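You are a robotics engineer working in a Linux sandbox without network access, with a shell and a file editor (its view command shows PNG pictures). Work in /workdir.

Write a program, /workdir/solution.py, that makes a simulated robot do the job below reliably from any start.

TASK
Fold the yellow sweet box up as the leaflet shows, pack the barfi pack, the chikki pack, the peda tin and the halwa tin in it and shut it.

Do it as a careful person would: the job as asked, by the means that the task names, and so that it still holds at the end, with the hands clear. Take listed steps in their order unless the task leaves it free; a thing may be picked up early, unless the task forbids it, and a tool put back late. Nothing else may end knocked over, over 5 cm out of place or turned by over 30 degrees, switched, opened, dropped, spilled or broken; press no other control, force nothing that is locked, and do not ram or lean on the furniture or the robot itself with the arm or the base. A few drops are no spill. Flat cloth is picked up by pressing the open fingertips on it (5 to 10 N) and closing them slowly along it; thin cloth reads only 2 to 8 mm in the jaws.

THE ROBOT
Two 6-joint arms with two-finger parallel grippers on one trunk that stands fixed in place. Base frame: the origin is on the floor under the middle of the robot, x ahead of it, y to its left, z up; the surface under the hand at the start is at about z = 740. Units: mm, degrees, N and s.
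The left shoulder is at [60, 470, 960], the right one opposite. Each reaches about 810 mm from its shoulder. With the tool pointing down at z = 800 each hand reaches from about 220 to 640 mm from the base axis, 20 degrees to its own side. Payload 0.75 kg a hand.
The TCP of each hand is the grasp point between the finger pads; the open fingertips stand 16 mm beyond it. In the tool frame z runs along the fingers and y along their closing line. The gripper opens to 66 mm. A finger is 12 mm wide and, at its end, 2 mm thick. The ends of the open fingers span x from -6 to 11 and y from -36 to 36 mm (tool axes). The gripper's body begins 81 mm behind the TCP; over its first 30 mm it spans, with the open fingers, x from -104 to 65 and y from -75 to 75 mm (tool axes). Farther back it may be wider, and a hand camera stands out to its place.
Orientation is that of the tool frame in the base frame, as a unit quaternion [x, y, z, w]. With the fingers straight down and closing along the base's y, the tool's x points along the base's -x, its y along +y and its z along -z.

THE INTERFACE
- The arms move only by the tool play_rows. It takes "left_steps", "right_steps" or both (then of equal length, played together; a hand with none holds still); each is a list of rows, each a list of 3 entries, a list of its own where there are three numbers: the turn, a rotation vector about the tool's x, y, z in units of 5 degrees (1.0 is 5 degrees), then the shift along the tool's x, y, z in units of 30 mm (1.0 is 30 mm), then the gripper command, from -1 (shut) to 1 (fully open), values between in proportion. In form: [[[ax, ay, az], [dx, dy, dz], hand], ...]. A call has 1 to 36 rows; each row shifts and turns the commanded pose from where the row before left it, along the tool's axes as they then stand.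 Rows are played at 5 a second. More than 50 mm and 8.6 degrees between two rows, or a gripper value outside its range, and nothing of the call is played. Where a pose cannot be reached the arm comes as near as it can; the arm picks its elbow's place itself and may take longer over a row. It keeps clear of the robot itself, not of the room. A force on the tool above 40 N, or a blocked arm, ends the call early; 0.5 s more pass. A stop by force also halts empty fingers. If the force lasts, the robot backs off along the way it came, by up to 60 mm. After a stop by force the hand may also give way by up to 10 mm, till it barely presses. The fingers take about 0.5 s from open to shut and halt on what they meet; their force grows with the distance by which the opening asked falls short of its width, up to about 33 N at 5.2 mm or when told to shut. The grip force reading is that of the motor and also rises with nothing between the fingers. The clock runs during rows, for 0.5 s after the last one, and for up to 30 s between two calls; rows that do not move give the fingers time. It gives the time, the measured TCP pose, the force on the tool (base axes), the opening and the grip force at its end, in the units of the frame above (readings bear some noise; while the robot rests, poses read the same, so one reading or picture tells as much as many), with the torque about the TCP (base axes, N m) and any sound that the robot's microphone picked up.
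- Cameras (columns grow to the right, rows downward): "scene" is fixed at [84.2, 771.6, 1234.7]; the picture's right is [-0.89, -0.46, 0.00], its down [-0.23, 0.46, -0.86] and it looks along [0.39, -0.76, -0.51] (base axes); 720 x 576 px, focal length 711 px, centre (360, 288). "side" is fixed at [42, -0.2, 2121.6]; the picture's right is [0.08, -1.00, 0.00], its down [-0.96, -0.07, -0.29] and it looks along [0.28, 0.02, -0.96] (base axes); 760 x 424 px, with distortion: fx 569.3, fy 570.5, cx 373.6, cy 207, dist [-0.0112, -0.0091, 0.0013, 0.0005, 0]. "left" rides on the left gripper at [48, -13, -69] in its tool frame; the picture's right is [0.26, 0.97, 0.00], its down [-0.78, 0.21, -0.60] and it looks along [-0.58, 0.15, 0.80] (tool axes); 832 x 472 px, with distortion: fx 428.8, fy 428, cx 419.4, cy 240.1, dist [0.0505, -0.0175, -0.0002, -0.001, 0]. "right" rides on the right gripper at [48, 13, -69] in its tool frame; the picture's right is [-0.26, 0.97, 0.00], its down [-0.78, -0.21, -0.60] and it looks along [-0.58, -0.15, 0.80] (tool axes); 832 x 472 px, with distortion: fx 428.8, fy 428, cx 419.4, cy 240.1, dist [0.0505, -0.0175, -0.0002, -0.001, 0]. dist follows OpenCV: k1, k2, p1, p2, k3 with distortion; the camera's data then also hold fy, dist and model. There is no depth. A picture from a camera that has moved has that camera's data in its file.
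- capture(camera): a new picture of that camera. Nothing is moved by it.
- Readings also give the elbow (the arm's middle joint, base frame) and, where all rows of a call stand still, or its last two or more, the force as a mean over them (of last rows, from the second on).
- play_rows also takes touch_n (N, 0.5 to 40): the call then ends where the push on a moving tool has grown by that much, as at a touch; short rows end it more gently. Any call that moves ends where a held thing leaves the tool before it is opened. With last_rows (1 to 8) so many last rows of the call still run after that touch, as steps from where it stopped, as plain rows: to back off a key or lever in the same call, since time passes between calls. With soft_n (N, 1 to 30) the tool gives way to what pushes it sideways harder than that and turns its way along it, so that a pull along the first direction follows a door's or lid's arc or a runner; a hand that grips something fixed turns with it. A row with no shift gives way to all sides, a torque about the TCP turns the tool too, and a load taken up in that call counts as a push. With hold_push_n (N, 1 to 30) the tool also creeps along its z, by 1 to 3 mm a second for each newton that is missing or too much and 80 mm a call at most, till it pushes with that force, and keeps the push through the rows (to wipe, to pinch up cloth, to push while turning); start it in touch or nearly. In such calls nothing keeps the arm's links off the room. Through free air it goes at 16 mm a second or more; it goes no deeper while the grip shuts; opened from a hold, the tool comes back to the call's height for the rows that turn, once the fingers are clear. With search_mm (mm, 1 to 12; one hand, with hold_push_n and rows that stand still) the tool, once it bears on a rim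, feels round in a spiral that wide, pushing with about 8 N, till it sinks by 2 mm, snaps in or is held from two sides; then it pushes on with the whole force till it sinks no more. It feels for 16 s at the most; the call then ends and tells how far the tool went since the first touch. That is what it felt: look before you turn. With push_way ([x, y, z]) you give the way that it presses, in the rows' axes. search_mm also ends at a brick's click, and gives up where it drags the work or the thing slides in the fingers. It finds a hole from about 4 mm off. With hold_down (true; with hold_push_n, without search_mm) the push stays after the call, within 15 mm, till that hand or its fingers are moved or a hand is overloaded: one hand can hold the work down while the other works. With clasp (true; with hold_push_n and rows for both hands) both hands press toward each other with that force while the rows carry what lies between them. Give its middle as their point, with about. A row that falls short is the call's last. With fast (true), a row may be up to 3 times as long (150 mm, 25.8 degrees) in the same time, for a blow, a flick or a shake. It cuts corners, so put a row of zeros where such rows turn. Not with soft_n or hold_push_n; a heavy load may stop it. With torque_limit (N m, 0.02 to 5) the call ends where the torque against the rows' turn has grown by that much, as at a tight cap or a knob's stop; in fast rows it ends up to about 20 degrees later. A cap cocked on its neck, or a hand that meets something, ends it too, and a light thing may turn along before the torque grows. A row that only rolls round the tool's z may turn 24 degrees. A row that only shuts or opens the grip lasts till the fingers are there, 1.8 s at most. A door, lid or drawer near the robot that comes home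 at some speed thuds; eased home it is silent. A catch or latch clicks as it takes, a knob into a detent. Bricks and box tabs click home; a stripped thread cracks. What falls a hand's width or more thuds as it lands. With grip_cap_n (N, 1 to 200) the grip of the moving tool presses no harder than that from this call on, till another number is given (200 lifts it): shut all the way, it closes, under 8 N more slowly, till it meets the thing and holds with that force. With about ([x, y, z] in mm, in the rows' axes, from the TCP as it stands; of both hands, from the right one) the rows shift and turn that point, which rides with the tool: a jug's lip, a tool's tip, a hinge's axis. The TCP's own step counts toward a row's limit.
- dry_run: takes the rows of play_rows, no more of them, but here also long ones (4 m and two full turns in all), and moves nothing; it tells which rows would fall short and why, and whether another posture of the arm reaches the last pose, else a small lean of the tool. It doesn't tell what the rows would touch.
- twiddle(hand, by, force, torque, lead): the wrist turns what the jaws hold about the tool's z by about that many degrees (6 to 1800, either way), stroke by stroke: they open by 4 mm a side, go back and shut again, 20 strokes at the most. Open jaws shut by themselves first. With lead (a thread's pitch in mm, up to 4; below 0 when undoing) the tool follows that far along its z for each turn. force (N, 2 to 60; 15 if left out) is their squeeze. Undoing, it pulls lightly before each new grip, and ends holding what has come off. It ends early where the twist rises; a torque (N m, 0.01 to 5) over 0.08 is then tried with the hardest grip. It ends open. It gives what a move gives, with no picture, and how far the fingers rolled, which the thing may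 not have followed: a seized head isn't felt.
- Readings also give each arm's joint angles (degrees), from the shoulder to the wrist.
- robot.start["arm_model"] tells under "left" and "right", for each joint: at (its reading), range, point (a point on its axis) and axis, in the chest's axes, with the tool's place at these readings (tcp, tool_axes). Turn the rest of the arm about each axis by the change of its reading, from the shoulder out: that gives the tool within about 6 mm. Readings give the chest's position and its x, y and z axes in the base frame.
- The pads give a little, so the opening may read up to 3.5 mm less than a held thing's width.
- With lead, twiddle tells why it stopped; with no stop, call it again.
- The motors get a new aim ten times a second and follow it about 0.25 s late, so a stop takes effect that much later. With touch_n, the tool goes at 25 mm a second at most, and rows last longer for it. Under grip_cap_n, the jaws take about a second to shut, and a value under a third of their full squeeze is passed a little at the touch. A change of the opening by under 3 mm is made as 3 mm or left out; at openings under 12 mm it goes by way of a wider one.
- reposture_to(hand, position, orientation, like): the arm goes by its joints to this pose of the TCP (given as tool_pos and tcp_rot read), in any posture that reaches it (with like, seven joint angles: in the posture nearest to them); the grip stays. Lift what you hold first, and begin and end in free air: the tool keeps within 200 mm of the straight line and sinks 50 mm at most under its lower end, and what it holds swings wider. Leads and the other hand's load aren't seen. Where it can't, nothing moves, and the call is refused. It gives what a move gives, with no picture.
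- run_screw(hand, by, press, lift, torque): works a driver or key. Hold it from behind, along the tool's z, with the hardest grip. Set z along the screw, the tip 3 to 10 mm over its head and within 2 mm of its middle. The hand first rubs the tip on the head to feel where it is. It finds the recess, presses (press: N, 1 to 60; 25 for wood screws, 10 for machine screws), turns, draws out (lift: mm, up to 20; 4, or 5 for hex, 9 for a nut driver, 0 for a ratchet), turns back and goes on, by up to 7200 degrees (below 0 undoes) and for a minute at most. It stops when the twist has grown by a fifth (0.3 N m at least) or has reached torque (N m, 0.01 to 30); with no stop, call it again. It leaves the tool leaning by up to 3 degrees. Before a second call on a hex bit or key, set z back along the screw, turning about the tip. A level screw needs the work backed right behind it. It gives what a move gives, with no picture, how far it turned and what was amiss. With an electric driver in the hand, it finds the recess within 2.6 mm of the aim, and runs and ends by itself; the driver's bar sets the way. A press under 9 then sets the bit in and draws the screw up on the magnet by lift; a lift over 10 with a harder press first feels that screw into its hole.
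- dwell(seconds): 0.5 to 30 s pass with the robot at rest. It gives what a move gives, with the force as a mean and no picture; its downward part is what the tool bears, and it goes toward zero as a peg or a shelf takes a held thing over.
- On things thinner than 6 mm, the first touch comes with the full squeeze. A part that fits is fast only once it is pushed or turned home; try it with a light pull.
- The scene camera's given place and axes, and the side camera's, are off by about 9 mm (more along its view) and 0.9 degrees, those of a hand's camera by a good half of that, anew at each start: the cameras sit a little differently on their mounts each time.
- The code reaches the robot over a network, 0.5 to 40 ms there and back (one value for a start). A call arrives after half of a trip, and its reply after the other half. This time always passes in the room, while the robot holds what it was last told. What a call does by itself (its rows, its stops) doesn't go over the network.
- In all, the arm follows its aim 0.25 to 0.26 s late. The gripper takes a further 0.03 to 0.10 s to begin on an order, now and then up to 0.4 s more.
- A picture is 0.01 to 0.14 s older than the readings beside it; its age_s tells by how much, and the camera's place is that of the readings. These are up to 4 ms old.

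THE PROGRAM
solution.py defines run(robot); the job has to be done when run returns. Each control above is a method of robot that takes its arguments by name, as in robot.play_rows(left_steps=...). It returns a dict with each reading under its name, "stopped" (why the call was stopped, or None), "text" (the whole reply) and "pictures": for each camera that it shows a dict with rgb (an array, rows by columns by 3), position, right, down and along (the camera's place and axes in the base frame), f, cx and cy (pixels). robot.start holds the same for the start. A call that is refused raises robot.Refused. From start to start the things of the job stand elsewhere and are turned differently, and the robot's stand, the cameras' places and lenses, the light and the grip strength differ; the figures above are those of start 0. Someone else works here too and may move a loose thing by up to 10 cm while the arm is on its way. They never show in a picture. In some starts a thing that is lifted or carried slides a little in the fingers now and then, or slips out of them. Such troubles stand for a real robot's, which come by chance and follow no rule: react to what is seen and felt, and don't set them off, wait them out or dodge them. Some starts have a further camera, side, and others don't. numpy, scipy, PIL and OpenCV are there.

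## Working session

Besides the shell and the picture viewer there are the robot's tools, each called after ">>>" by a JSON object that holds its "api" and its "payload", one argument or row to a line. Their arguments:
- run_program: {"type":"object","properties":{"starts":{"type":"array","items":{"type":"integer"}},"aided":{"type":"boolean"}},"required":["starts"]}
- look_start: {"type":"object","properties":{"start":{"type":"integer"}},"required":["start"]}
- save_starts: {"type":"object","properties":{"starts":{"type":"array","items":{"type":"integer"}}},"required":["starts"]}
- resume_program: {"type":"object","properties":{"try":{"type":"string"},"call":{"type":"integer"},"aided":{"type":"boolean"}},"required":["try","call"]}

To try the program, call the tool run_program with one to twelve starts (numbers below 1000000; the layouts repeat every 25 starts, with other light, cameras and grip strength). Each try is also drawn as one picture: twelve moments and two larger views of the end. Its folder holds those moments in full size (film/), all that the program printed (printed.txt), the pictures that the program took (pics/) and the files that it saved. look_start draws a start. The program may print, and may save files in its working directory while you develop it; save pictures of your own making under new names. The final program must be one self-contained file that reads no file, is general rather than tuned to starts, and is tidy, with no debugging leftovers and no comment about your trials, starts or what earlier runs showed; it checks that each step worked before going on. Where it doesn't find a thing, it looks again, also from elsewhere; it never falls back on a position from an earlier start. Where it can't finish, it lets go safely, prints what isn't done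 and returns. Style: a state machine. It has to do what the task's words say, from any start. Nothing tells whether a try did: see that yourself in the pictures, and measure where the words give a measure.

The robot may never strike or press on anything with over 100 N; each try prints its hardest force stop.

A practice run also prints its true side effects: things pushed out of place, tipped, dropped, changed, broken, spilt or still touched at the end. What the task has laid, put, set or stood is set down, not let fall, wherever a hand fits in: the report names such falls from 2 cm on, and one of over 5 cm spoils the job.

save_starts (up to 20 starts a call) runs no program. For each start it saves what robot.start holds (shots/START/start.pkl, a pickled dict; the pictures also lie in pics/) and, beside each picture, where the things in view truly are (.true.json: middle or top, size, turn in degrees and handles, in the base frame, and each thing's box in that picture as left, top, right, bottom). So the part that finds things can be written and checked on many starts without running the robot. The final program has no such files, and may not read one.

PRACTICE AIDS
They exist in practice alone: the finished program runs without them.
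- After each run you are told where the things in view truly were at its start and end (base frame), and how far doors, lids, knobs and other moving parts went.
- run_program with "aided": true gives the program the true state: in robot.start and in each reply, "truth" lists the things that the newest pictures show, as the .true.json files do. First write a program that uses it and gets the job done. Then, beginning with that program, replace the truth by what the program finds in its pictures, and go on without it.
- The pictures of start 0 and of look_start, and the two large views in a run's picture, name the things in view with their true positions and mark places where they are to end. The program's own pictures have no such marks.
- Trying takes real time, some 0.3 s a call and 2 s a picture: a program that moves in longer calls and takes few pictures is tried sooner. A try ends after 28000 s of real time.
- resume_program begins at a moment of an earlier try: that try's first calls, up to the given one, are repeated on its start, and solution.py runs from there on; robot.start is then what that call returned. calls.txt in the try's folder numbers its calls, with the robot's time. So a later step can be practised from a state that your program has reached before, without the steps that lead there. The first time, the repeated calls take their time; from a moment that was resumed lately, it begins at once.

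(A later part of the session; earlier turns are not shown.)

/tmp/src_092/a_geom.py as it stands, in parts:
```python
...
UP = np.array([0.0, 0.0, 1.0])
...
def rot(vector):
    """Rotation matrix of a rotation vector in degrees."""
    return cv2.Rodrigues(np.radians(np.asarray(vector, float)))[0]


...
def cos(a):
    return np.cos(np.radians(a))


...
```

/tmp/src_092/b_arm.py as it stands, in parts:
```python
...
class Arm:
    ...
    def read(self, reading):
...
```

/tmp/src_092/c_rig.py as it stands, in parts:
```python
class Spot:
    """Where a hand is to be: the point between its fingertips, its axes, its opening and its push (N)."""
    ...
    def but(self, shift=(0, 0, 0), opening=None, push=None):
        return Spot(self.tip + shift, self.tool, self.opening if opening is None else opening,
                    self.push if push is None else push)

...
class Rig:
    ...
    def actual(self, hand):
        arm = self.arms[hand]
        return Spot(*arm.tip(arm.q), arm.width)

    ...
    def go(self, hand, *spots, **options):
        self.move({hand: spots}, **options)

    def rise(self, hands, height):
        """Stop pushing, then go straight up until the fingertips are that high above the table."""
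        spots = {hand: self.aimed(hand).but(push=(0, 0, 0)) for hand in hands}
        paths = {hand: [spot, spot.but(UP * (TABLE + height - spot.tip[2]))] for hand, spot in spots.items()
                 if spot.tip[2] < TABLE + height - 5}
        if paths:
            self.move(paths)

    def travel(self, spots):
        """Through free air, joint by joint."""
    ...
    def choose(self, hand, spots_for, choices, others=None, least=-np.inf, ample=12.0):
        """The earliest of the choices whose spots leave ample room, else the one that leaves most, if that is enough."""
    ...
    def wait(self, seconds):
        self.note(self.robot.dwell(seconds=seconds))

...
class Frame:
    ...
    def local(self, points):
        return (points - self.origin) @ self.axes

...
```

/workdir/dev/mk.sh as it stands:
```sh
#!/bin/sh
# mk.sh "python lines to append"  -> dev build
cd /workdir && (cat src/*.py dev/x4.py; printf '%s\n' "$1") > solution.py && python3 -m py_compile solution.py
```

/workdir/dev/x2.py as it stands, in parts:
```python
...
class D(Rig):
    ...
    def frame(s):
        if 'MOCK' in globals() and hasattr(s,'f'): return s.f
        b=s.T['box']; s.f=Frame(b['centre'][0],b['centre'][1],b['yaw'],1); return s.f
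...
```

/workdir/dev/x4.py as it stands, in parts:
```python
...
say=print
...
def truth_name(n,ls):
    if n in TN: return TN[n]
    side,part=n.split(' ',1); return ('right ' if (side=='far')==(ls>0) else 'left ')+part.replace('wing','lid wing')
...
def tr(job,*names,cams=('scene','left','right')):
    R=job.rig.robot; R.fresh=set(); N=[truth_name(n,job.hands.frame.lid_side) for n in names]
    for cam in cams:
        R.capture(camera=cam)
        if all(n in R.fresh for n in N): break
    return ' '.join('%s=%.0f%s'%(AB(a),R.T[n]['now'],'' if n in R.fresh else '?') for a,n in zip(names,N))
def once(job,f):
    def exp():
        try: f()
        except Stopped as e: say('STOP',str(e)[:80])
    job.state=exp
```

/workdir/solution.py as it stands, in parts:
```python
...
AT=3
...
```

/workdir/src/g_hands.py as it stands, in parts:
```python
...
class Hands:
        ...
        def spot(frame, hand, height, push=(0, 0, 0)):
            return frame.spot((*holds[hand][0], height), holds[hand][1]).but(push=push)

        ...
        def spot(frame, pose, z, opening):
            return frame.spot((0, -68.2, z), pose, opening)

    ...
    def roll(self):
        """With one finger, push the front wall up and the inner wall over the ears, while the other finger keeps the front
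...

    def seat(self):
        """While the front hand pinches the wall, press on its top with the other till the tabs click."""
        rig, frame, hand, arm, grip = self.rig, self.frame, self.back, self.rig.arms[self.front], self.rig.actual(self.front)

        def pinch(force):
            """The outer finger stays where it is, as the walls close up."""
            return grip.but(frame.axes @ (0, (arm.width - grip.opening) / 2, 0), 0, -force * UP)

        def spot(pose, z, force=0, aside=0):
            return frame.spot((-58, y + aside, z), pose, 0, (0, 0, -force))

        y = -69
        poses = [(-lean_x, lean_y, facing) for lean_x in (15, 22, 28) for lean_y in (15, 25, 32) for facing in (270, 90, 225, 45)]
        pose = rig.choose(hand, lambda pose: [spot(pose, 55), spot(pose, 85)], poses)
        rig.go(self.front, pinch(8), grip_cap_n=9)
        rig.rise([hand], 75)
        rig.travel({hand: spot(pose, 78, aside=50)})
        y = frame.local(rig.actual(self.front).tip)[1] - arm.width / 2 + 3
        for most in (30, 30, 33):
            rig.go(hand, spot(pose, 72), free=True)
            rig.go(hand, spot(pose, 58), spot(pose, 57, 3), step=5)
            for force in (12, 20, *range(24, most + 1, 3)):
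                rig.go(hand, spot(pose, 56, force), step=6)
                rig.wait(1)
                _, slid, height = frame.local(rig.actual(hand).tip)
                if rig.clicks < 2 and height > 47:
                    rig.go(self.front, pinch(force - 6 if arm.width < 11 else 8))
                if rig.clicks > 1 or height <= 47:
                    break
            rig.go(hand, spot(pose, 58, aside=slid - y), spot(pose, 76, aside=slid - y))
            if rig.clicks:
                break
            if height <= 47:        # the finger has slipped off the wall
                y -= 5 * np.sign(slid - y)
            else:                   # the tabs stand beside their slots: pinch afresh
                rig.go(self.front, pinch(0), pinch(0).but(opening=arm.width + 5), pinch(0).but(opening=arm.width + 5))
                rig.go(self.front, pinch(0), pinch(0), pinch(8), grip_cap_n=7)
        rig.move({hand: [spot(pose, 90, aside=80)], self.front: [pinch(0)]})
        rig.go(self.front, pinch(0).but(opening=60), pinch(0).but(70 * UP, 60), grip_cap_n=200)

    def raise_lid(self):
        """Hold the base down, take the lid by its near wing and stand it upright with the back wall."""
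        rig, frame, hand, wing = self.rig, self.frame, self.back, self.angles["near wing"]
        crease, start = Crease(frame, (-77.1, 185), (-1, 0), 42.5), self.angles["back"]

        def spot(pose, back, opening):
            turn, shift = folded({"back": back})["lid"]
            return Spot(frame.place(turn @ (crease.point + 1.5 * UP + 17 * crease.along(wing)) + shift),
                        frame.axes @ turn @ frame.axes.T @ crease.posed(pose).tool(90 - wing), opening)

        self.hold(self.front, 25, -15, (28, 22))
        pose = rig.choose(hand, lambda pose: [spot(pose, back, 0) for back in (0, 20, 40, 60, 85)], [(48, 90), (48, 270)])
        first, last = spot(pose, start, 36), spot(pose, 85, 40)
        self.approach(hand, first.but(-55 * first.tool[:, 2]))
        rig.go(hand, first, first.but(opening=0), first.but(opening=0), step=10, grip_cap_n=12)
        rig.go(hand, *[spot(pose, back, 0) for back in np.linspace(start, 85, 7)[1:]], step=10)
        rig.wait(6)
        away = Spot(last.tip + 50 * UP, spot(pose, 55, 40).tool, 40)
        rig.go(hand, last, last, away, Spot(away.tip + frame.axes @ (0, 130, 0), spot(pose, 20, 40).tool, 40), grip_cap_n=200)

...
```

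```bash
cd /workdir && cat > dev/e46.py <<'EOF'
def prepare(job):
    rig=job.rig; H=job.hands; wait=rig.wait
    def rep():
        ar=rig.arms[H.front]; say(rig.robot.n,H.frame.local(rig.actual(H.front).tip),'w%.0f g%.0f'%(ar.width,ar.squeeze),ar.force.round(),rig.clicks,tr(job,'front','top','inner',cams=(H.front,'scene')))
    def f():
        H.roll(); rep()
        s=rig.actual(H.front).but(opening=0)
        ax=H.frame.axes[:,0]*H.frame.lid_side
        for lean,fz in ((-6,0),(-12,0),(-12,20),(0,20),(-12,28),(0,0)):
            t=Spot(s.tip,rot(ax*lean)@s.tool,0,-fz*UP)
            rig.go(H.front,t,t); say(lean,fz,end=' '); rep()
    once(job,f)
EOF
sh dev/mk.sh "RESUME='083_start0:239 084_start3:280 092_start12:315 092_start17:287 092_start9:370'
$(cat dev/e46.py)"
```

```text
(no output)
```

>>> {"api": "resume_program", "payload": {
  "try": "084_start3",
  "call": 280,
  "aided": true
}}

```text
start 3: the program ran to its end; ended at 748 s after 22 calls; force stops 0; side effects: sweet box is still touched; sweet box front is still touched; sweet box inner is still touched; picture: runs/108_start3/film.png
truly, at the start (base frame, mm): yellow sweet box middle [423.0, 17.0, 741.0], turned 31.0 degrees; barfi pack middle [414.0, -290.0, 751.0], turned -146.0 degrees; yellow sweet box inside top [422.0, 18.0, 743.0], turned 31.0 degrees; chikki pack middle [588.0, -298.0, 750.0], turned -83.0 degrees; peda tin middle [430.0, 362.0, 751.0], turned -12.0 degrees; halwa tin middle [621.0, 384.0, 751.0], turned 40.0 degrees; yellow sweet box lid middle [326.0, 180.0, 741.0], turned to -0.0 degrees (shut 90.0, open 0.0); yellow sweet box right lid wing middle [407.0, 232.0, 741.0], turned to 0.0 degrees (shut 90.0, open 0.0); yellow sweet box back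 wall middle [373.0, 101.0, 741.0], turned to -0.0 degrees (shut 90.0, open 0.0); yellow sweet box right back ear middle [465.0, 155.0, 741.0], turned to 0.0 degrees (shut 90.0, open 0.0); yellow sweet box lid flap middle [281.0, 255.0, 741.0], turned to 0.0 degrees (shut 90.0, open 0.0); yellow sweet box left front ear middle [381.0, -122.0, 741.0], turned to -0.0 degrees (shut 90.0, open 0.0); yellow sweet box left side middle [331.0, -38.0, 741.0], turned to -0.0 degrees (shut 90.0, open 0.0); yellow sweet box left lid wing middle [242.0, 133.0, 741.0], turned to 0.0 degrees (shut 90.0, open 0.0); yellow sweet box left back ear middle [281.0, 45.0, 741.0], turned to 0.0 degrees (shut 90.0, open 0.0); yellow sweet box right side middle [515.0, 72.0, 741.0], turned to -0.0 degrees (shut 90.0, open 0.0)
truly, at the end (base frame, mm): yellow sweet box middle [391.0, -37.0, 741.0], turned -3.0 degrees; barfi pack middle [423.0, -315.0, 751.0], turned -146.0 degrees; yellow sweet box inside top [391.0, -35.0, 743.0], turned -3.0 degrees; chikki pack middle [588.0, -298.0, 750.0], turned -83.0 degrees; peda tin middle [430.0, 362.0, 751.0], turned -12.0 degrees; halwa tin middle [621.0, 384.0, 751.0], turned 40.0 degrees; yellow sweet box inner wall middle [388.0, -102.0, 771.0], turned to 120.3 degrees (shut 90.0, open 0.0); yellow sweet box front wall middle [388.0, -108.0, 767.0], turned to 90.5 degrees (shut 90.0, open 0.0); yellow sweet box right front ear middle [439.0, -108.0, 766.0], turned to 90.0 degrees (shut 90.0, open 0.0); yellow sweet box wall top middle [388.0, -105.0, 794.0], turned to 59.1 degrees (shut 90.0, open 0.0); yellow sweet box back wall middle [396.0, 60.0, 741.0], turned to 0.3 degrees (shut 90.0, open 0.0); yellow sweet box right back ear middle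 [446.0, 29.0, 766.0], turned to 89.4 degrees (shut 90.0, open 0.0); yellow sweet box left back ear middle [342.0, 35.0, 766.0], turned to 86.4 degrees (shut 90.0, open 0.0); yellow sweet box left front ear middle [336.0, -103.0, 766.0], turned to 90.0 degrees (shut 90.0, open 0.0); yellow sweet box right side middle [472.0, -41.0, 767.0], turned to 91.7 degrees (shut 90.0, open 0.0); yellow sweet box left side middle [310.0, -33.0, 767.0], turned to 91.7 degrees (shut 90.0, open 0.0)
truly, parts that move: yellow sweet box lid turns from 90 (shut) to 0 (open) degrees: -0 at the start, -0 to -0 on the way, -0 at the end; yellow sweet box right lid wing turns from 90 (shut) to 0 (open) degrees: 0 at the start, 0 to 0.2 on the way, 0.2 at the end; yellow sweet box back wall turns from 90 (shut) to 0 (open) degrees: -0 at the start, -0 to 2.4 on the way, 0.3 at the end; yellow sweet box right back ear turns from 90 (shut) to 0 (open) degrees: 0 at the start, 0 to 89.4 on the way, 89.4 at the end; yellow sweet box lid flap turns from 90 (shut) to 0 (open) degrees: 0 at the start, 0 to 0.2 on the way, 0.2 at the end; yellow sweet box left front ear turns from 90 (shut) to 0 (open) degrees: -0 at the start, -0 to 90.1 on the way, 90 at the end; yellow sweet box left side turns from 90 (shut) to 0 (open) degrees: -0 at the start, -0 to 91.9 on the way, 91.7 at the end; yellow sweet box left lid wing turns from 90 (shut) to 0 (open) degrees: 0 at the start, 0 to 0.5 on the way, 0.5 at the end
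289 [ 26.1 -65.9  22. ] w8 g33 [-9. -8.  4.] 0 fr=91 to=55 in=124
-6 0 291 [ 26.3 -66.2  22.9] w8 g33 [-9. -9.  1.] 0 fr=91 to=58 in=121
-12 0 293 [ 27.  -65.8  27. ] w10 g33 [-14. -16.   6.] 0 fr=91 to=59 in=120
-12 20 295 [ 27.4 -66.9  21.5] w11 g33 [-4. -8. 25.] 0 fr=90 to=59 in=120
0 20 297 [ 27.  -65.7  20. ] w8 g33 [ 8.  9. 14.] 0 fr=90 to=59 in=120
-12 28 299 [ 27.7 -67.   19.8] w11 g33 [ -9. -11.  28.] 0 fr=90 to=60 in=120
0 0 301 [ 26.9 -65.9  18.4] w8 g33 [10. 11. -8.] 0 fr=90 to=59 in=120
DONE 302 t=748 {'bring the box to its place of work': 3, 'fold the far side': 2}
```

```bash
cd /workdir && cat > dev/e47.py <<'EOF'
def prepare(job):
    rig=job.rig; H=job.hands; wait=rig.wait; cnt=[0]
    def rep(t=''):
        ar=rig.arms[H.front]; say(rig.robot.n,t,'w%.1f'%(ar.width),ar.force.round(),H.frame.local(rig.actual(H.front).tip),rig.arms[H.back].force.round(),H.frame.local(rig.actual(H.back).tip),rig.clicks,tr(job,'front','top','inner',cams=(H.front,H.back,'scene')))
    def w(s):
        wait(s); rep(); cnt[0]+=1
        if cnt[0]==AT and not rig.clicks:
            g=rig.actual(H.front); y=H.frame.local(g.tip)[1]
            on=lambda z,f=0,lean=45,dy=9:H.frame.spot((35,y+dy,z),(6,-lean,180),0,(0,0,-f))
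            rig.go(H.front,g.but(opening=24),g.but(opening=24),g.but(48*UP,24),on(68),on(60),step=10,grip_cap_n=200); rep('over')
            for f in (3,8,13,18,23,28):
                rig.go(H.front,on(54,f),step=5); wait(1); rep(f)
                if rig.clicks: break
            raise Done
    rig.wait=w
    def f():
        H.roll(); rep(); H.seat(); rep()
    once(job,f)
EOF
sh dev/mk.sh "RESUME='083_start0:239 084_start3:280 092_start12:315 092_start17:287 092_start9:370'
AT=3
$(cat dev/e47.py)"
```

```text
(no output)
```

>>> {"api": "resume_program", "payload": {
  "try": "084_start3",
  "call": 280,
  "aided": true
}}

```text
start 3: the program ran to its end; ended at 778 s after 46 calls; force stops 0; side effects: sweet box roll is still touched; picture: runs/109_start3/film.png
truly, at the start (base frame, mm): yellow sweet box middle [423.0, 17.0, 741.0], turned 31.0 degrees; barfi pack middle [414.0, -290.0, 751.0], turned -146.0 degrees; yellow sweet box inside top [422.0, 18.0, 743.0], turned 31.0 degrees; chikki pack middle [588.0, -298.0, 750.0], turned -83.0 degrees; peda tin middle [430.0, 362.0, 751.0], turned -12.0 degrees; halwa tin middle [621.0, 384.0, 751.0], turned 40.0 degrees; yellow sweet box lid middle [326.0, 180.0, 741.0], turned to -0.0 degrees (shut 90.0, open 0.0); yellow sweet box right lid wing middle [407.0, 232.0, 741.0], turned to 0.0 degrees (shut 90.0, open 0.0); yellow sweet box back wall middle [373.0, 101.0, 741.0], turned to -0.0 degrees (shut 90.0, open 0.0); yellow sweet box right back ear middle [465.0, 155.0, 741.0], turned to 0.0 degrees (shut 90.0, open 0.0); yellow sweet box lid flap middle [281.0, 255.0, 741.0], turned to 0.0 degrees (shut 90.0, open 0.0); yellow sweet box left front ear middle [381.0,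 -122.0, 741.0], turned to -0.0 degrees (shut 90.0, open 0.0); yellow sweet box left side middle [331.0, -38.0, 741.0], turned to -0.0 degrees (shut 90.0, open 0.0); yellow sweet box left lid wing middle [242.0, 133.0, 741.0], turned to 0.0 degrees (shut 90.0, open 0.0); yellow sweet box left back ear middle [281.0, 45.0, 741.0], turned to 0.0 degrees (shut 90.0, open 0.0); yellow sweet box right side middle [515.0, 72.0, 741.0], turned to -0.0 degrees (shut 90.0, open 0.0)
truly, at the end (base frame, mm): yellow sweet box middle [390.0, -39.0, 741.0], turned -5.0 degrees; barfi pack middle [423.0, -315.0, 751.0], turned -146.0 degrees; yellow sweet box inside top [390.0, -37.0, 743.0], turned -5.0 degrees; chikki pack middle [588.0, -298.0, 750.0], turned -83.0 degrees; peda tin middle [430.0, 362.0, 751.0], turned -12.0 degrees; halwa tin middle [621.0, 384.0, 751.0], turned 40.0 degrees; yellow sweet box wall top middle [384.0, -107.0, 794.0], turned to 71.0 degrees (shut 90.0, open 0.0); yellow sweet box right front ear middle [435.0, -112.0, 766.0], turned to 89.6 degrees (shut 90.0, open 0.0); yellow sweet box left front ear middle [333.0, -102.0, 766.0], turned to 89.6 degrees (shut 90.0, open 0.0); yellow sweet box inner wall middle [384.0, -103.0, 769.0], turned to 106.6 degrees (shut 90.0, open 0.0); yellow sweet box front wall middle [384.0, -111.0, 767.0], turned to 89.6 degrees (shut 90.0, open 0.0); yellow sweet box left side middle [310.0, -32.0, 767.0], turned to 91.7 degrees (shut 90.0, open 0.0); yellow sweet box right side middle [471.0, -46.0, 767.0], turned to 91.7 degrees (shut 90.0, open 0.0); yellow sweet box left back ear middle [344.0, 35.0, 766.0], turned to 86.4 degrees (shut 90.0, open 0.0); yellow sweet box right back ear middle [448.0, 24.0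, 766.0], turned to 89.3 degrees (shut 90.0, open 0.0); yellow sweet box back wall middle [399.0, 58.0, 742.0], turned to -0.1 degrees (shut 90.0, open 0.0)
truly, parts that move: yellow sweet box lid turns from 90 (shut) to 0 (open) degrees: -0 at the start, -0 to -0 on the way, -0 at the end; yellow sweet box right lid wing turns from 90 (shut) to 0 (open) degrees: 0 at the start, 0 to 0.2 on the way, 0.2 at the end; yellow sweet box back wall turns from 90 (shut) to 0 (open) degrees: -0 at the start, -0.9 to 0.2 on the way, -0.1 at the end; yellow sweet box right back ear turns from 90 (shut) to 0 (open) degrees: 0 at the start, 0 to 89.4 on the way, 89.3 at the end; yellow sweet box lid flap turns from 90 (shut) to 0 (open) degrees: 0 at the start, 0 to 0.2 on the way, 0.2 at the end; yellow sweet box left front ear turns from 90 (shut) to 0 (open) degrees: -0 at the start, -0 to 90.1 on the way, 89.6 at the end; yellow sweet box left side turns from 90 (shut) to 0 (open) degrees: -0 at the start, -0 to 91.9 on the way, 91.7 at the end; yellow sweet box left lid wing turns from 90 (shut) to 0 (open) degrees: 0 at the start, 0 to 0.5 on the way, 0.5 at the end
289  w8.1 [-8. -7.  3.] [ 25.8 -66.3  21.9] [ 0. -1. 25.] [ 0.7 50.1  2.2] 0 fr=91 to=54 in=124
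297  w8.5 [3. 3. 2.] [ 25.6 -67.3  21.4] [-2.  3. 18.] [-57.9 -67.6  54.8] 0 fr=90 to=61 in=119
301  w8.5 [-5. -4. -0.] [ 25.  -66.9  21.9] [-0.  1. 24.] [-58.6 -67.1  55. ] 0 fr=90 to=63 in=116
305  w8.7 [-1. -2. 13.] [ 24.2 -67.3  16.6] [ 2. -4. 27.] [-57.9 -66.7  54. ] 0 fr=90 to=70 in=110
307 over w0.0 [2. 1. 2.] [ 34.8 -58.3  62.6] [ 0. -1. 30.] [-58.6 -67.   54.4] 0 fr=90 to=70 in=108
310 3 w0.0 [-2. -1.  8.] [ 34.1 -58.7  53.8] [ 0. -1. 29.] [-58.9 -67.1  54.4] 0 fr=90 to=70 in=108
313 8 w0.0 [ 2.  2. 10.] [ 34.1 -58.9  53.7] [ 1. -1. 30.] [-59.  -66.7  54.2] 0 fr=90 to=70 in=108
316 13 w0.0 [ 2.  2. 18.] [ 34.4 -58.9  53.6] [ 1. -1. 30.] [-59.  -66.7  54.2] 0 fr=90 to=70 in=108
319 18 w0.0 [ 1.  2. 23.] [ 33.9 -59.1  53.5] [ 1. -1. 28.] [-59.  -66.7  54.2] 0 fr=90 to=71 in=107
322 23 w0.0 [ 4.  4. 28.] [ 33.8 -59.3  53.3] [ 1. -2. 30.] [-59.  -66.7  54.2] 0 fr=90 to=71 in=107
325 28 w0.0 [ 0.  2. 36.] [ 33.9 -59.8  52.9] [ 1. -1. 29.] [-59.  -66.7  54.2] 0 fr=90 to=71 in=107
until 326
```

```bash
cd /workdir && cat > dev/e48.py <<'EOF'
def prepare(job):
    rig=job.rig; H=job.hands; wait=rig.wait; cnt=[0]
    def rep(t=''):
        ar=rig.arms[H.front]; R=rig.robot; tr(job,'front','top','inner',cams=(H.front,H.back,'scene')); f,to,i=[R.T[truth_name(n,1)]['now'] for n in ('front','top','inner')]
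        say(R.n,t,'w%.1f g%.0f'%(ar.width,ar.squeeze),rig.arms[H.back].force.round(),rig.clicks,f,to,i,'tab %.2f'%(-71.6-51*cos(f)-6.8*cos(f+to)-50.4*cos(f+to+i)))
        if rig.clicks: raise Done
    def w(s):
        wait(s); rep(); cnt[0]+=1
        if cnt[0]==AT and not rig.clicks:
            g=rig.actual(H.front)
            for k in range(2):
                rig.go(H.front,g.but(opening=0),g.but(opening=0),grip_cap_n=3); rep('cap3')
                rig.go(H.front,g.but(opening=20),g.but(opening=20)); rep('20'); wait(3); rep('20')
                for c in (6,12,20,200):
                    rig.go(H.front,g.but(opening=0),g.but(opening=0),grip_cap_n=c); rep(c)
            raise Done
    rig.wait=w
    def f():
        H.roll(); H.seat(); rep()
    once(job,f)
EOF
sh dev/mk.sh "RESUME='083_start0:239 084_start3:280 092_start12:315 092_start17:287 092_start9:370'
AT=4
$(cat dev/e48.py)"
```

```text
(no output)
```

>>> {"api": "resume_program", "payload": {
  "try": "084_start3",
  "call": 280,
  "aided": true
}}

```text
start 3: the program ran to its end; ended at 771 s after 37 calls; force stops 0; side effects: sweet box front is still touched; sweet box roll is still touched; sweet box inner is still touched; picture: runs/110_start3/film.png
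truly, at the start (base frame, mm): yellow sweet box middle [423.0, 17.0, 741.0], turned 31.0 degrees; barfi pack middle [414.0, -290.0, 751.0], turned -146.0 degrees; yellow sweet box inside top [422.0, 18.0, 743.0], turned 31.0 degrees; chikki pack middle [588.0, -298.0, 750.0], turned -83.0 degrees; peda tin middle [430.0, 362.0, 751.0], turned -12.0 degrees; halwa tin middle [621.0, 384.0, 751.0], turned 40.0 degrees; yellow sweet box lid middle [326.0, 180.0, 741.0], turned to -0.0 degrees (shut 90.0, open 0.0); yellow sweet box right lid wing middle [407.0, 232.0, 741.0], turned to 0.0 degrees (shut 90.0, open 0.0); yellow sweet box back wall middle [373.0, 101.0, 741.0], turned to -0.0 degrees (shut 90.0, open 0.0); yellow sweet box right back ear middle [465.0, 155.0, 741.0], turned to 0.0 degrees (shut 90.0, open 0.0); yellow sweet box lid flap middle [281.0, 255.0, 741.0], turned to 0.0 degrees (shut 90.0, open 0.0); yellow sweet box left front ear middle [381.0, -122.0, 741.0], turned to -0.0 degrees (shut 90.0, open 0.0); yellow sweet box left side middle [331.0, -38.0, 741.0], turned to -0.0 degrees (shut 90.0, open 0.0); yellow sweet box left lid wing middle [242.0, 133.0, 741.0], turned to 0.0 degrees (shut 90.0, open 0.0); yellow sweet box left back ear middle [281.0, 45.0, 741.0], turned to 0.0 degrees (shut 90.0, open 0.0); yellow sweet box right side middle [515.0, 72.0, 741.0], turned to -0.0 degrees (shut 90.0, open 0.0)
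truly, at the end (base frame, mm): yellow sweet box middle [389.0, -37.0, 741.0], turned -3.0 degrees; barfi pack middle [423.0, -315.0, 751.0], turned -146.0 degrees; yellow sweet box inside top [390.0, -35.0, 743.0], turned -3.0 degrees; chikki pack middle [588.0, -298.0, 750.0], turned -83.0 degrees; peda tin middle [430.0, 362.0, 751.0], turned -12.0 degrees; halwa tin middle [621.0, 384.0, 751.0], turned 40.0 degrees; yellow sweet box right front ear middle [437.0, -108.0, 766.0], turned to 90.0 degrees (shut 90.0, open 0.0); yellow sweet box inner wall middle [386.0, -101.0, 768.0], turned to 99.6 degrees (shut 90.0, open 0.0); yellow sweet box front wall middle [385.0, -108.0, 767.0], turned to 90.5 degrees (shut 90.0, open 0.0); yellow sweet box wall top middle [385.0, -104.0, 793.0], turned to 80.8 degrees (shut 90.0, open 0.0); yellow sweet box left front ear middle [334.0, -102.0, 766.0], turned to 90.0 degrees (shut 90.0, open 0.0); yellow sweet box left side middle [309.0, -32.0, 767.0], turned to 91.5 degrees (shut 90.0, open 0.0); yellow sweet box right side middle [470.0, -42.0, 767.0], turned to 91.5 degrees (shut 90.0, open 0.0); yellow sweet box right back ear middle [446.0, 29.0, 766.0], turned to 89.3 degrees (shut 90.0, open 0.0); yellow sweet box left back ear middle [341.0, 36.0, 766.0], turned to 86.4 degrees (shut 90.0, open 0.0); yellow sweet box back wall middle [395.0, 60.0, 742.0], turned to -0.0 degrees (shut 90.0, open 0.0)
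truly, parts that move: yellow sweet box lid turns from 90 (shut) to 0 (open) degrees: -0 at the start, -0 to -0 on the way, -0 at the end; yellow sweet box right lid wing turns from 90 (shut) to 0 (open) degrees: 0 at the start, 0 to 0.2 on the way, 0.2 at the end; yellow sweet box back wall turns from 90 (shut) to 0 (open) degrees: -0 at the start, -0.2 to 0.2 on the way, -0 at the end; yellow sweet box right back ear turns from 90 (shut) to 0 (open) degrees: 0 at the start, 0 to 89.4 on the way, 89.3 at the end; yellow sweet box lid flap turns from 90 (shut) to 0 (open) degrees: 0 at the start, 0 to 0.2 on the way, 0.2 at the end; yellow sweet box left front ear turns from 90 (shut) to 0 (open) degrees: -0 at the start, -0 to 90.1 on the way, 90 at the end; yellow sweet box left side turns from 90 (shut) to 0 (open) degrees: -0 at the start, -0 to 91.9 on the way, 91.5 at the end; yellow sweet box left lid wing turns from 90 (shut) to 0 (open) degrees: 0 at the start, 0 to 0.5 on the way, 0.5 at the end
297  w8.5 g10 [-2.  4. 18.] 0 90.5 60.2 119.3 tab -65.22
301  w8.5 g10 [-0. -2. 26.] 0 90.5 62.0 117.6 tab -65.21
305  w8.7 g8 [ 2. -9. 29.] 0 90.0 69.8 110.2 tab -65.22
309  w8.7 g8 [  6. -15.  35.] 0 89.9 71.2 108.9 tab -65.26
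311 cap3 w9.2 g4 [  5. -13.  35.] 0 89.9 71.3 108.7 tab -65.16
313 20 w20.0 g0 [  5. -13.  34.] 0 89.7 71.9 107.0 tab -64.18
315 20 w20.0 g0 [  4. -11.  34.] 0 89.6 72.4 106.5 tab -64.17
317 6 w8.7 g12 [ 2. -3. 32.] 2 90.5 80.8 99.6 tab -65.22
until 317
```

```bash
cd /workdir && python3 - <<'EOF'
s=open('src/g_hands.py').read()
a=s.index('    def seat(self):'); b=s.index('    def raise_lid(self):')
new='''    def seat(self):
        """Press on the wall's top with the back hand. The front hand lets the wall go and pinches it again, which moves
        the tabs to and fro over their slots till they click in."""
        rig, frame, hand, grip = self.rig, self.frame, self.back, self.rig.actual(self.front)
        pinched, loose, y = grip.but(opening=0), grip.but(opening=20), frame.local(grip.tip)[1] + 3

        def spot(pose, z, force=0, aside=0):
            return frame.spot((-58, y + aside, z), pose, 0, (0, 0, -force))

        poses = [(-lean_x, lean_y, facing) for lean_x in (15, 22, 28) for lean_y in (15, 25, 32) for facing in (270, 90, 225, 45)]
        pose = rig.choose(hand, lambda pose: [spot(pose, 55), spot(pose, 85)], poses)
        rig.go(self.front, pinched, grip_cap_n=9)
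        rig.rise([hand], 75)
        rig.travel({hand: spot(pose, 78, aside=50)})
        for most in (27, 28, 30):
            rig.go(hand, spot(pose, 72), free=True)
            rig.go(hand, spot(pose, 58), spot(pose, 57, 3), step=5)
            for force, squeeze in ((12, 0), (20, 0), (24, 0), (most, 7), (most, 12), (most, 20)):
                rig.go(hand, spot(pose, 56, force), step=6)
                rig.wait(1)
                _, slid, height = frame.local(rig.actual(hand).tip)
                if rig.clicks or height <= 47:
                    break
                if squeeze:
                    rig.go(self.front, loose, loose, loose, pinched, pinched, pinched, grip_cap_n=squeeze)
            if rig.clicks:
                rig.go(self.front, loose, loose)
                rig.wait(2)
            rig.go(hand, spot(pose, 58, aside=slid - y), spot(pose, 76, aside=slid - y))
            if rig.clicks:
                break
            y += 3.5 if height > 47 or slid < y else -5       # the finger has slipped off the wall if it is that low
            rig.go(self.front, pinched, grip_cap_n=9)
        rig.go(hand, spot(pose, 90, aside=80))
        rig.go(self.front, grip.but(opening=60), grip.but(70 * UP, 60), grip_cap_n=200)

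'''
open('src/g_hands.py','w').write(s[:a]+new+s[b:])
EOF
cat > dev/e27.py <<'EOF'
def prepare(job):
    rig=job.rig; H=job.hands; wait=rig.wait
    def rep():
        ar=rig.arms[H.front]; say(rig.robot.n,'w%.0f'%(ar.width),rig.arms[H.back].force.round(),H.frame.local(rig.actual(H.back).tip)[1:],rig.clicks,tr(job,'front','top','inner',cams=(H.front,'scene')))
    rig.wait=lambda s:(wait(s),rep())
    def f():
        H.roll(); say(H.frame.local(rig.actual(H.front).tip)); H.seat(); rep()
    once(job,f)
EOF
sh dev/mk.sh "RESUME='083_start0:239 084_start3:280 092_start12:315 092_start17:287 092_start9:285'
$(cat dev/e27.py)"
```

```text
(no output)
```

>>> {"api": "resume_program", "payload": {
  "try": "084_start3",
  "call": 280,
  "aided": true
}}

```text
start 3: the program ran to its end; ended at 829 s after 85 calls; force stops 0; side effects: none; picture: runs/111_start3/film.png
truly, at the start (base frame, mm): yellow sweet box middle [423.0, 17.0, 741.0], turned 31.0 degrees; barfi pack middle [414.0, -290.0, 751.0], turned -146.0 degrees; yellow sweet box inside top [422.0, 18.0, 743.0], turned 31.0 degrees; chikki pack middle [588.0, -298.0, 750.0], turned -83.0 degrees; peda tin middle [430.0, 362.0, 751.0], turned -12.0 degrees; halwa tin middle [621.0, 384.0, 751.0], turned 40.0 degrees; yellow sweet box lid middle [326.0, 180.0, 741.0], turned to -0.0 degrees (shut 90.0, open 0.0); yellow sweet box right lid wing middle [407.0, 232.0, 741.0], turned to 0.0 degrees (shut 90.0, open 0.0); yellow sweet box back wall middle [373.0, 101.0, 741.0], turned to -0.0 degrees (shut 90.0, open 0.0); yellow sweet box right back ear middle [465.0, 155.0, 741.0], turned to 0.0 degrees (shut 90.0, open 0.0); yellow sweet box lid flap middle [281.0, 255.0, 741.0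], turned to 0.0 degrees (shut 90.0, open 0.0); yellow sweet box left front ear middle [381.0, -122.0, 741.0], turned to -0.0 degrees (shut 90.0, open 0.0); yellow sweet box left side middle [331.0, -38.0, 741.0], turned to -0.0 degrees (shut 90.0, open 0.0); yellow sweet box left lid wing middle [242.0, 133.0, 741.0], turned to 0.0 degrees (shut 90.0, open 0.0); yellow sweet box left back ear middle [281.0, 45.0, 741.0], turned to 0.0 degrees (shut 90.0, open 0.0); yellow sweet box right side middle [515.0, 72.0, 741.0], turned to -0.0 degrees (shut 90.0, open 0.0)
truly, at the end (base frame, mm): yellow sweet box middle [379.0, -32.0, 742.0], turned -4.0 degrees; barfi pack middle [423.0, -315.0, 751.0], turned -146.0 degrees; yellow sweet box inside top [379.0, -30.0, 743.0], turned -4.0 degrees; chikki pack middle [588.0, -298.0, 750.0], turned -83.0 degrees; peda tin middle [430.0, 362.0, 751.0], turned -12.0 degrees; halwa tin middle [621.0, 384.0, 751.0], turned 40.0 degrees; yellow sweet box inner wall middle [373.0, -110.0, 793.0], turned to 76.9 degrees (shut 90.0, open 0.0); yellow sweet box wall top middle [371.0, -134.0, 785.0], turned to 39.8 degrees (shut 90.0, open 0.0); yellow sweet box right front ear middle [425.0, -105.0, 766.0], turned to 88.4 degrees (shut 90.0, open 0.0); yellow sweet box left side middle [296.0, -26.0, 767.0], turned to 88.3 degrees (shut 90.0, open 0.0); yellow sweet box left back ear middle [330.0, 42.0, 768.0], turned to 86.1 degrees (shut 90.0, open 0.0); yellow sweet box front wall middle [372.0, -119.0, 762.0], turned to 52.2 degrees (shut 90.0, open 0.0); yellow sweet box right side middle [459.0, -38.0, 767.0], turned to 91.3 degrees (shut 90.0, open 0.0); yellow sweet box left front ear middle [321.0, -97.0, 768.0], turned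 to 88.0 degrees (shut 90.0, open 0.0); yellow sweet box right back ear middle [436.0, 33.0, 766.0], turned to 88.7 degrees (shut 90.0, open 0.0); yellow sweet box back wall middle [386.0, 65.0, 742.0], turned to -0.0 degrees (shut 90.0, open 0.0)
truly, parts that move: yellow sweet box lid turns from 90 (shut) to 0 (open) degrees: -0 at the start, -0 to -0 on the way, -0 at the end; yellow sweet box right lid wing turns from 90 (shut) to 0 (open) degrees: 0 at the start, 0 to 0.2 on the way, 0.2 at the end; yellow sweet box back wall turns from 90 (shut) to 0 (open) degrees: -0 at the start, -0.4 to 2.3 on the way, -0 at the end; yellow sweet box right back ear turns from 90 (shut) to 0 (open) degrees: 0 at the start, 0 to 89.4 on the way, 88.7 at the end; yellow sweet box lid flap turns from 90 (shut) to 0 (open) degrees: 0 at the start, 0 to 0.2 on the way, 0.2 at the end; yellow sweet box left front ear turns from 90 (shut) to 0 (open) degrees: -0 at the start, -0 to 90.1 on the way, 88 at the end; yellow sweet box left side turns from 90 (shut) to 0 (open) degrees: -0 at the start, -0 to 91.9 on the way, 88.3 at the end; yellow sweet box left lid wing turns from 90 (shut) to 0 (open) degrees: 0 at the start, 0 to 0.5 on the way, 0.5 at the end
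[ 26.6 -65.9  22.4]
296 w8 [ 0. -0. 17.] [-63.6  54.5] 0 fr=90 to=60 in=120
299 w9 [ 3. -7. 26.] [-62.7  53.8] 0 fr=90 to=64 in=116
302 w9 [ 2. -4. 29.] [-62.4  53.7] 0 fr=90 to=66 in=114
305 w9 [ 3. -8. 32.] [-62.5  53.7] 0 fr=90 to=68 in=112
309 w12 [ 2. -5. 32.] [-62.3  53.2] 0 fr=90 to=70 in=104
313 w12 [ 2. -4. 33.] [-61.8  52.6] 0 fr=90 to=70 in=104
321 w8 [ 2. -6. 15.] [-56.9  52.5] 0 fr=90 to=68 in=112
324 w8 [-1.  1. 22.] [-56.1  52.1] 0 fr=90 to=68 in=112
327 w8 [-1.  1. 26.] [-55.9  52.5] 0 fr=90 to=68 in=112
330 w8 [ 1. -1. 32.] [-55.8  51.4] 0 fr=90 to=68 in=112
334 w12 [ 1. -3. 32.] [-55.4  51.4] 0 fr=90 to=71 in=104
338 w12 [ 0. -2. 32.] [-55.5  51.3] 0 fr=90 to=71 in=104
346 w8 [-1.  2. 14.] [-53.7  50.7] 0 fr=90 to=68 in=112
349 w8 [  4. -11.  23.] [-53.8  50.2] 0 fr=90 to=69 in=111
352 w8 [ 2. -4. 26.] [-53.6  49.7] 0 fr=90 to=69 in=111
355 w8 [ 2. -5. 30.] [-52.8  49.5] 0 fr=90 to=69 in=111
359 w9 [ 4. -6. 10.] [-26.2   6.2] 0 fr=90 to=64 in=116
364 w60 [ 5. -9. -2.] [20.5 88.5] 0 fr=52 to=40 in=77
DONE 365 t=829 {'bring the box to its place of work': 3, 'fold the far side': 2}
```

>>> {"api": "resume_program", "payload": {
  "try": "092_start17",
  "call": 287,
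  "aided": true
}}

```text
start 17: the program ran to its end; ended at 790 s after 55 calls; force stops 0; side effects: none; picture: runs/112_start17/film.png
truly, at the start (base frame, mm): yellow sweet box middle [434.0, 8.0, 741.0], turned -151.0 degrees; barfi pack middle [412.0, -322.0, 751.0], turned -109.0 degrees; yellow sweet box inside top [435.0, 7.0, 743.0], turned -151.0 degrees; chikki pack middle [653.0, -400.0, 750.0], turned -80.0 degrees; peda tin middle [543.0, 407.0, 751.0], turned -70.0 degrees; halwa tin middle [585.0, 283.0, 751.0], turned -109.0 degrees; yellow sweet box right back ear middle [388.0, -128.0, 741.0], turned to 0.0 degrees (shut 90.0, open 0.0); yellow sweet box right side middle [340.0, -44.0, 741.0], turned to -0.0 degrees (shut 90.0, open 0.0); yellow sweet box inner wall middle [358.0, 143.0, 741.0], turned to 0.0 degrees (shut 90.0, open 0.0); yellow sweet box wall top middle [372.0, 118.0, 741.0], turned to -0.0 degrees (shut 90.0, open 0.0); yellow sweet box front wall middle [386.0, 93.0, 741.0], turned to -0.0 degrees (shut 90.0, open 0.0); yellow sweet box left front ear middle [480.0, 146.0, 741.0], turned to -0.0 degrees (shut 90.0, open 0.0); yellow sweet box right lid wing middle [444.0, -206.0, 741.0], turned to 0.0 degrees (shut 90.0, open 0.0); yellow sweet box back wall middle [481.0, -77.0, 741.0], turned to -0.0 degrees (shut 90.0, open 0.0); yellow sweet box right front ear middle [293.0, 41.0, 741.0], turned to -0.0 degrees (shut 90.0, open 0.0); yellow sweet box lid middle [526.0, -157.0, 741.0], turned to 0.0 degrees (shut 90.0, open 0.0)
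truly, at the end (base frame, mm): yellow sweet box middle [400.0, 32.0, 741.0], turned 179.0 degrees; barfi pack middle [403.0, -388.0, 751.0], turned -109.0 degrees; yellow sweet box inside top [400.0, 31.0, 743.0], turned 179.0 degrees; chikki pack middle [653.0, -400.0, 750.0], turned -80.0 degrees; peda tin middle [543.0, 407.0, 751.0], turned -70.0 degrees; halwa tin middle [585.0, 283.0, 751.0], turned -109.0 degrees; yellow sweet box wall top middle [401.0, 101.0, 793.0], turned to 89.4 degrees (shut 90.0, open 0.0); yellow sweet box inner wall middle [401.0, 97.0, 767.0], turned to 89.8 degrees (shut 90.0, open 0.0); yellow sweet box front wall middle [401.0, 104.0, 767.0], turned to 89.4 degrees (shut 90.0, open 0.0); yellow sweet box left front ear middle [454.0, 100.0, 767.0], turned to 89.6 degrees (shut 90.0, open 0.0); yellow sweet box right side middle [319.0, 34.0, 767.0], turned to 91.5 degrees (shut 90.0, open 0.0); yellow sweet box right back ear middle [346.0, -36.0, 766.0], turned to 87.9 degrees (shut 90.0, open 0.0); yellow sweet box right front ear middle [350.0, 102.0, 766.0], turned to 89.6 degrees (shut 90.0, open 0.0); yellow sweet box left side middle [481.0, 31.0, 767.0], turned to 89.4 degrees (shut 90.0, open 0.0); yellow sweet box back wall middle [397.0, -65.0, 742.0], turned to 0.0 degrees (shut 90.0, open 0.0); yellow sweet box left back ear middle [451.0, -39.0, 767.0], turned to 86.4 degrees (shut 90.0, open 0.0)
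truly, parts that move: yellow sweet box right back ear turns from 90 (shut) to 0 (open) degrees: 0 at the start, 0 to 87.9 on the way, 87.9 at the end; yellow sweet box right side turns from 90 (shut) to 0 (open) degrees: -0 at the start, -0 to 91.9 on the way, 91.5 at the end; yellow sweet box inner wall turns from 90 (shut) to 0 (open) degrees: 0 at the start, 0 to 132.7 on the way, 89.8 at the end; yellow sweet box wall top turns from 90 (shut) to 0 (open) degrees: -0 at the start, -0 to 90.4 on the way, 89.4 at the end; yellow sweet box front wall turns from 90 (shut) to 0 (open) degrees: -0 at the start, -0 to 90.6 on the way, 89.4 at the end; yellow sweet box left front ear turns from 90 (shut) to 0 (open) degrees: -0 at the start, -0 to 90.1 on the way, 89.6 at the end; yellow sweet box right lid wing turns from 90 (shut) to 0 (open) degrees: 0 at the start, 0 to 0.3 on the way, 0.3 at the end; yellow sweet box back wall turns from 90 (shut) to 0 (open) degrees: -0 at the start, -0.4 to 0.3 on the way, 0 at the end
[ 25.6 -66.5  21.6]
303 w9 [-1. -4. 18.] [-63.8  55.9] 0 fr=90 to=61 in=119
306 w9 [-1. -0. 25.] [-63.3  56.1] 0 fr=90 to=66 in=114
309 w9 [-2. -3. 28.] [-62.2  55.1] 0 fr=90 to=68 in=112
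312 w9 [ 1.  0. 32.] [-62.2  55.1] 0 fr=90 to=70 in=110
316 w10 [ 0. -0. 33.] [-62.3  55.6] 0 fr=90 to=70 in=109
320 w9 [ 0. -1. 34.] [-62.2  55.7] 0 fr=90 to=70 in=109
328 w9 [ 2.  6. 16.] [-60.3  54.3] 0 fr=90 to=73 in=107
331 w9 [ 0.  2. 22.] [-58.8  54.8] 0 fr=90 to=77 in=104
334 w9 [ 2.  6. 28.] [-58.7  54.2] 2 fr=90 to=80 in=101
337 w20 [ 2.  5. 27.] [-57.5  52.5] 2 fr=91 to=90 in=90
341 w60 [ 5.  9. -3.] [19.1 88.7] 2 fr=89 to=89 in=90
DONE 342 t=790 {'bring the box to its place of work': 4, 'prise up the far side': 2}
```

```bash
cd /workdir; ls; wc -l src/*.py; cat dev/mk.sh; ls runs | tail -20
```

```text
__pycache__
dev
pics
runs
shots
solution.py
src
start0
v
   71 src/a_geom.py
  174 src/b_arm.py
  192 src/c_rig.py
   74 src/d_box.py
  255 src/e_vision.py
  101 src/f_eyes.py
  365 src/g_hands.py
  119 src/h_porter.py
  387 src/i_job.py
 1738 total
#!/bin/sh
# mk.sh "python lines to append"  -> dev build
cd /workdir && (cat src/*.py dev/x4.py; printf '%s\n' "$1") > solution.py && python3 -m py_compile solution.py
093_start9
094_start9
095_start9
096_start9
097_start9
098_start9
099_start9
100_start9
101_start9
102_start9
103_start3
104_start17
105_start9
106_start3
107_start17
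108_start3
109_start3
110_start3
111_start3
112_start17
```

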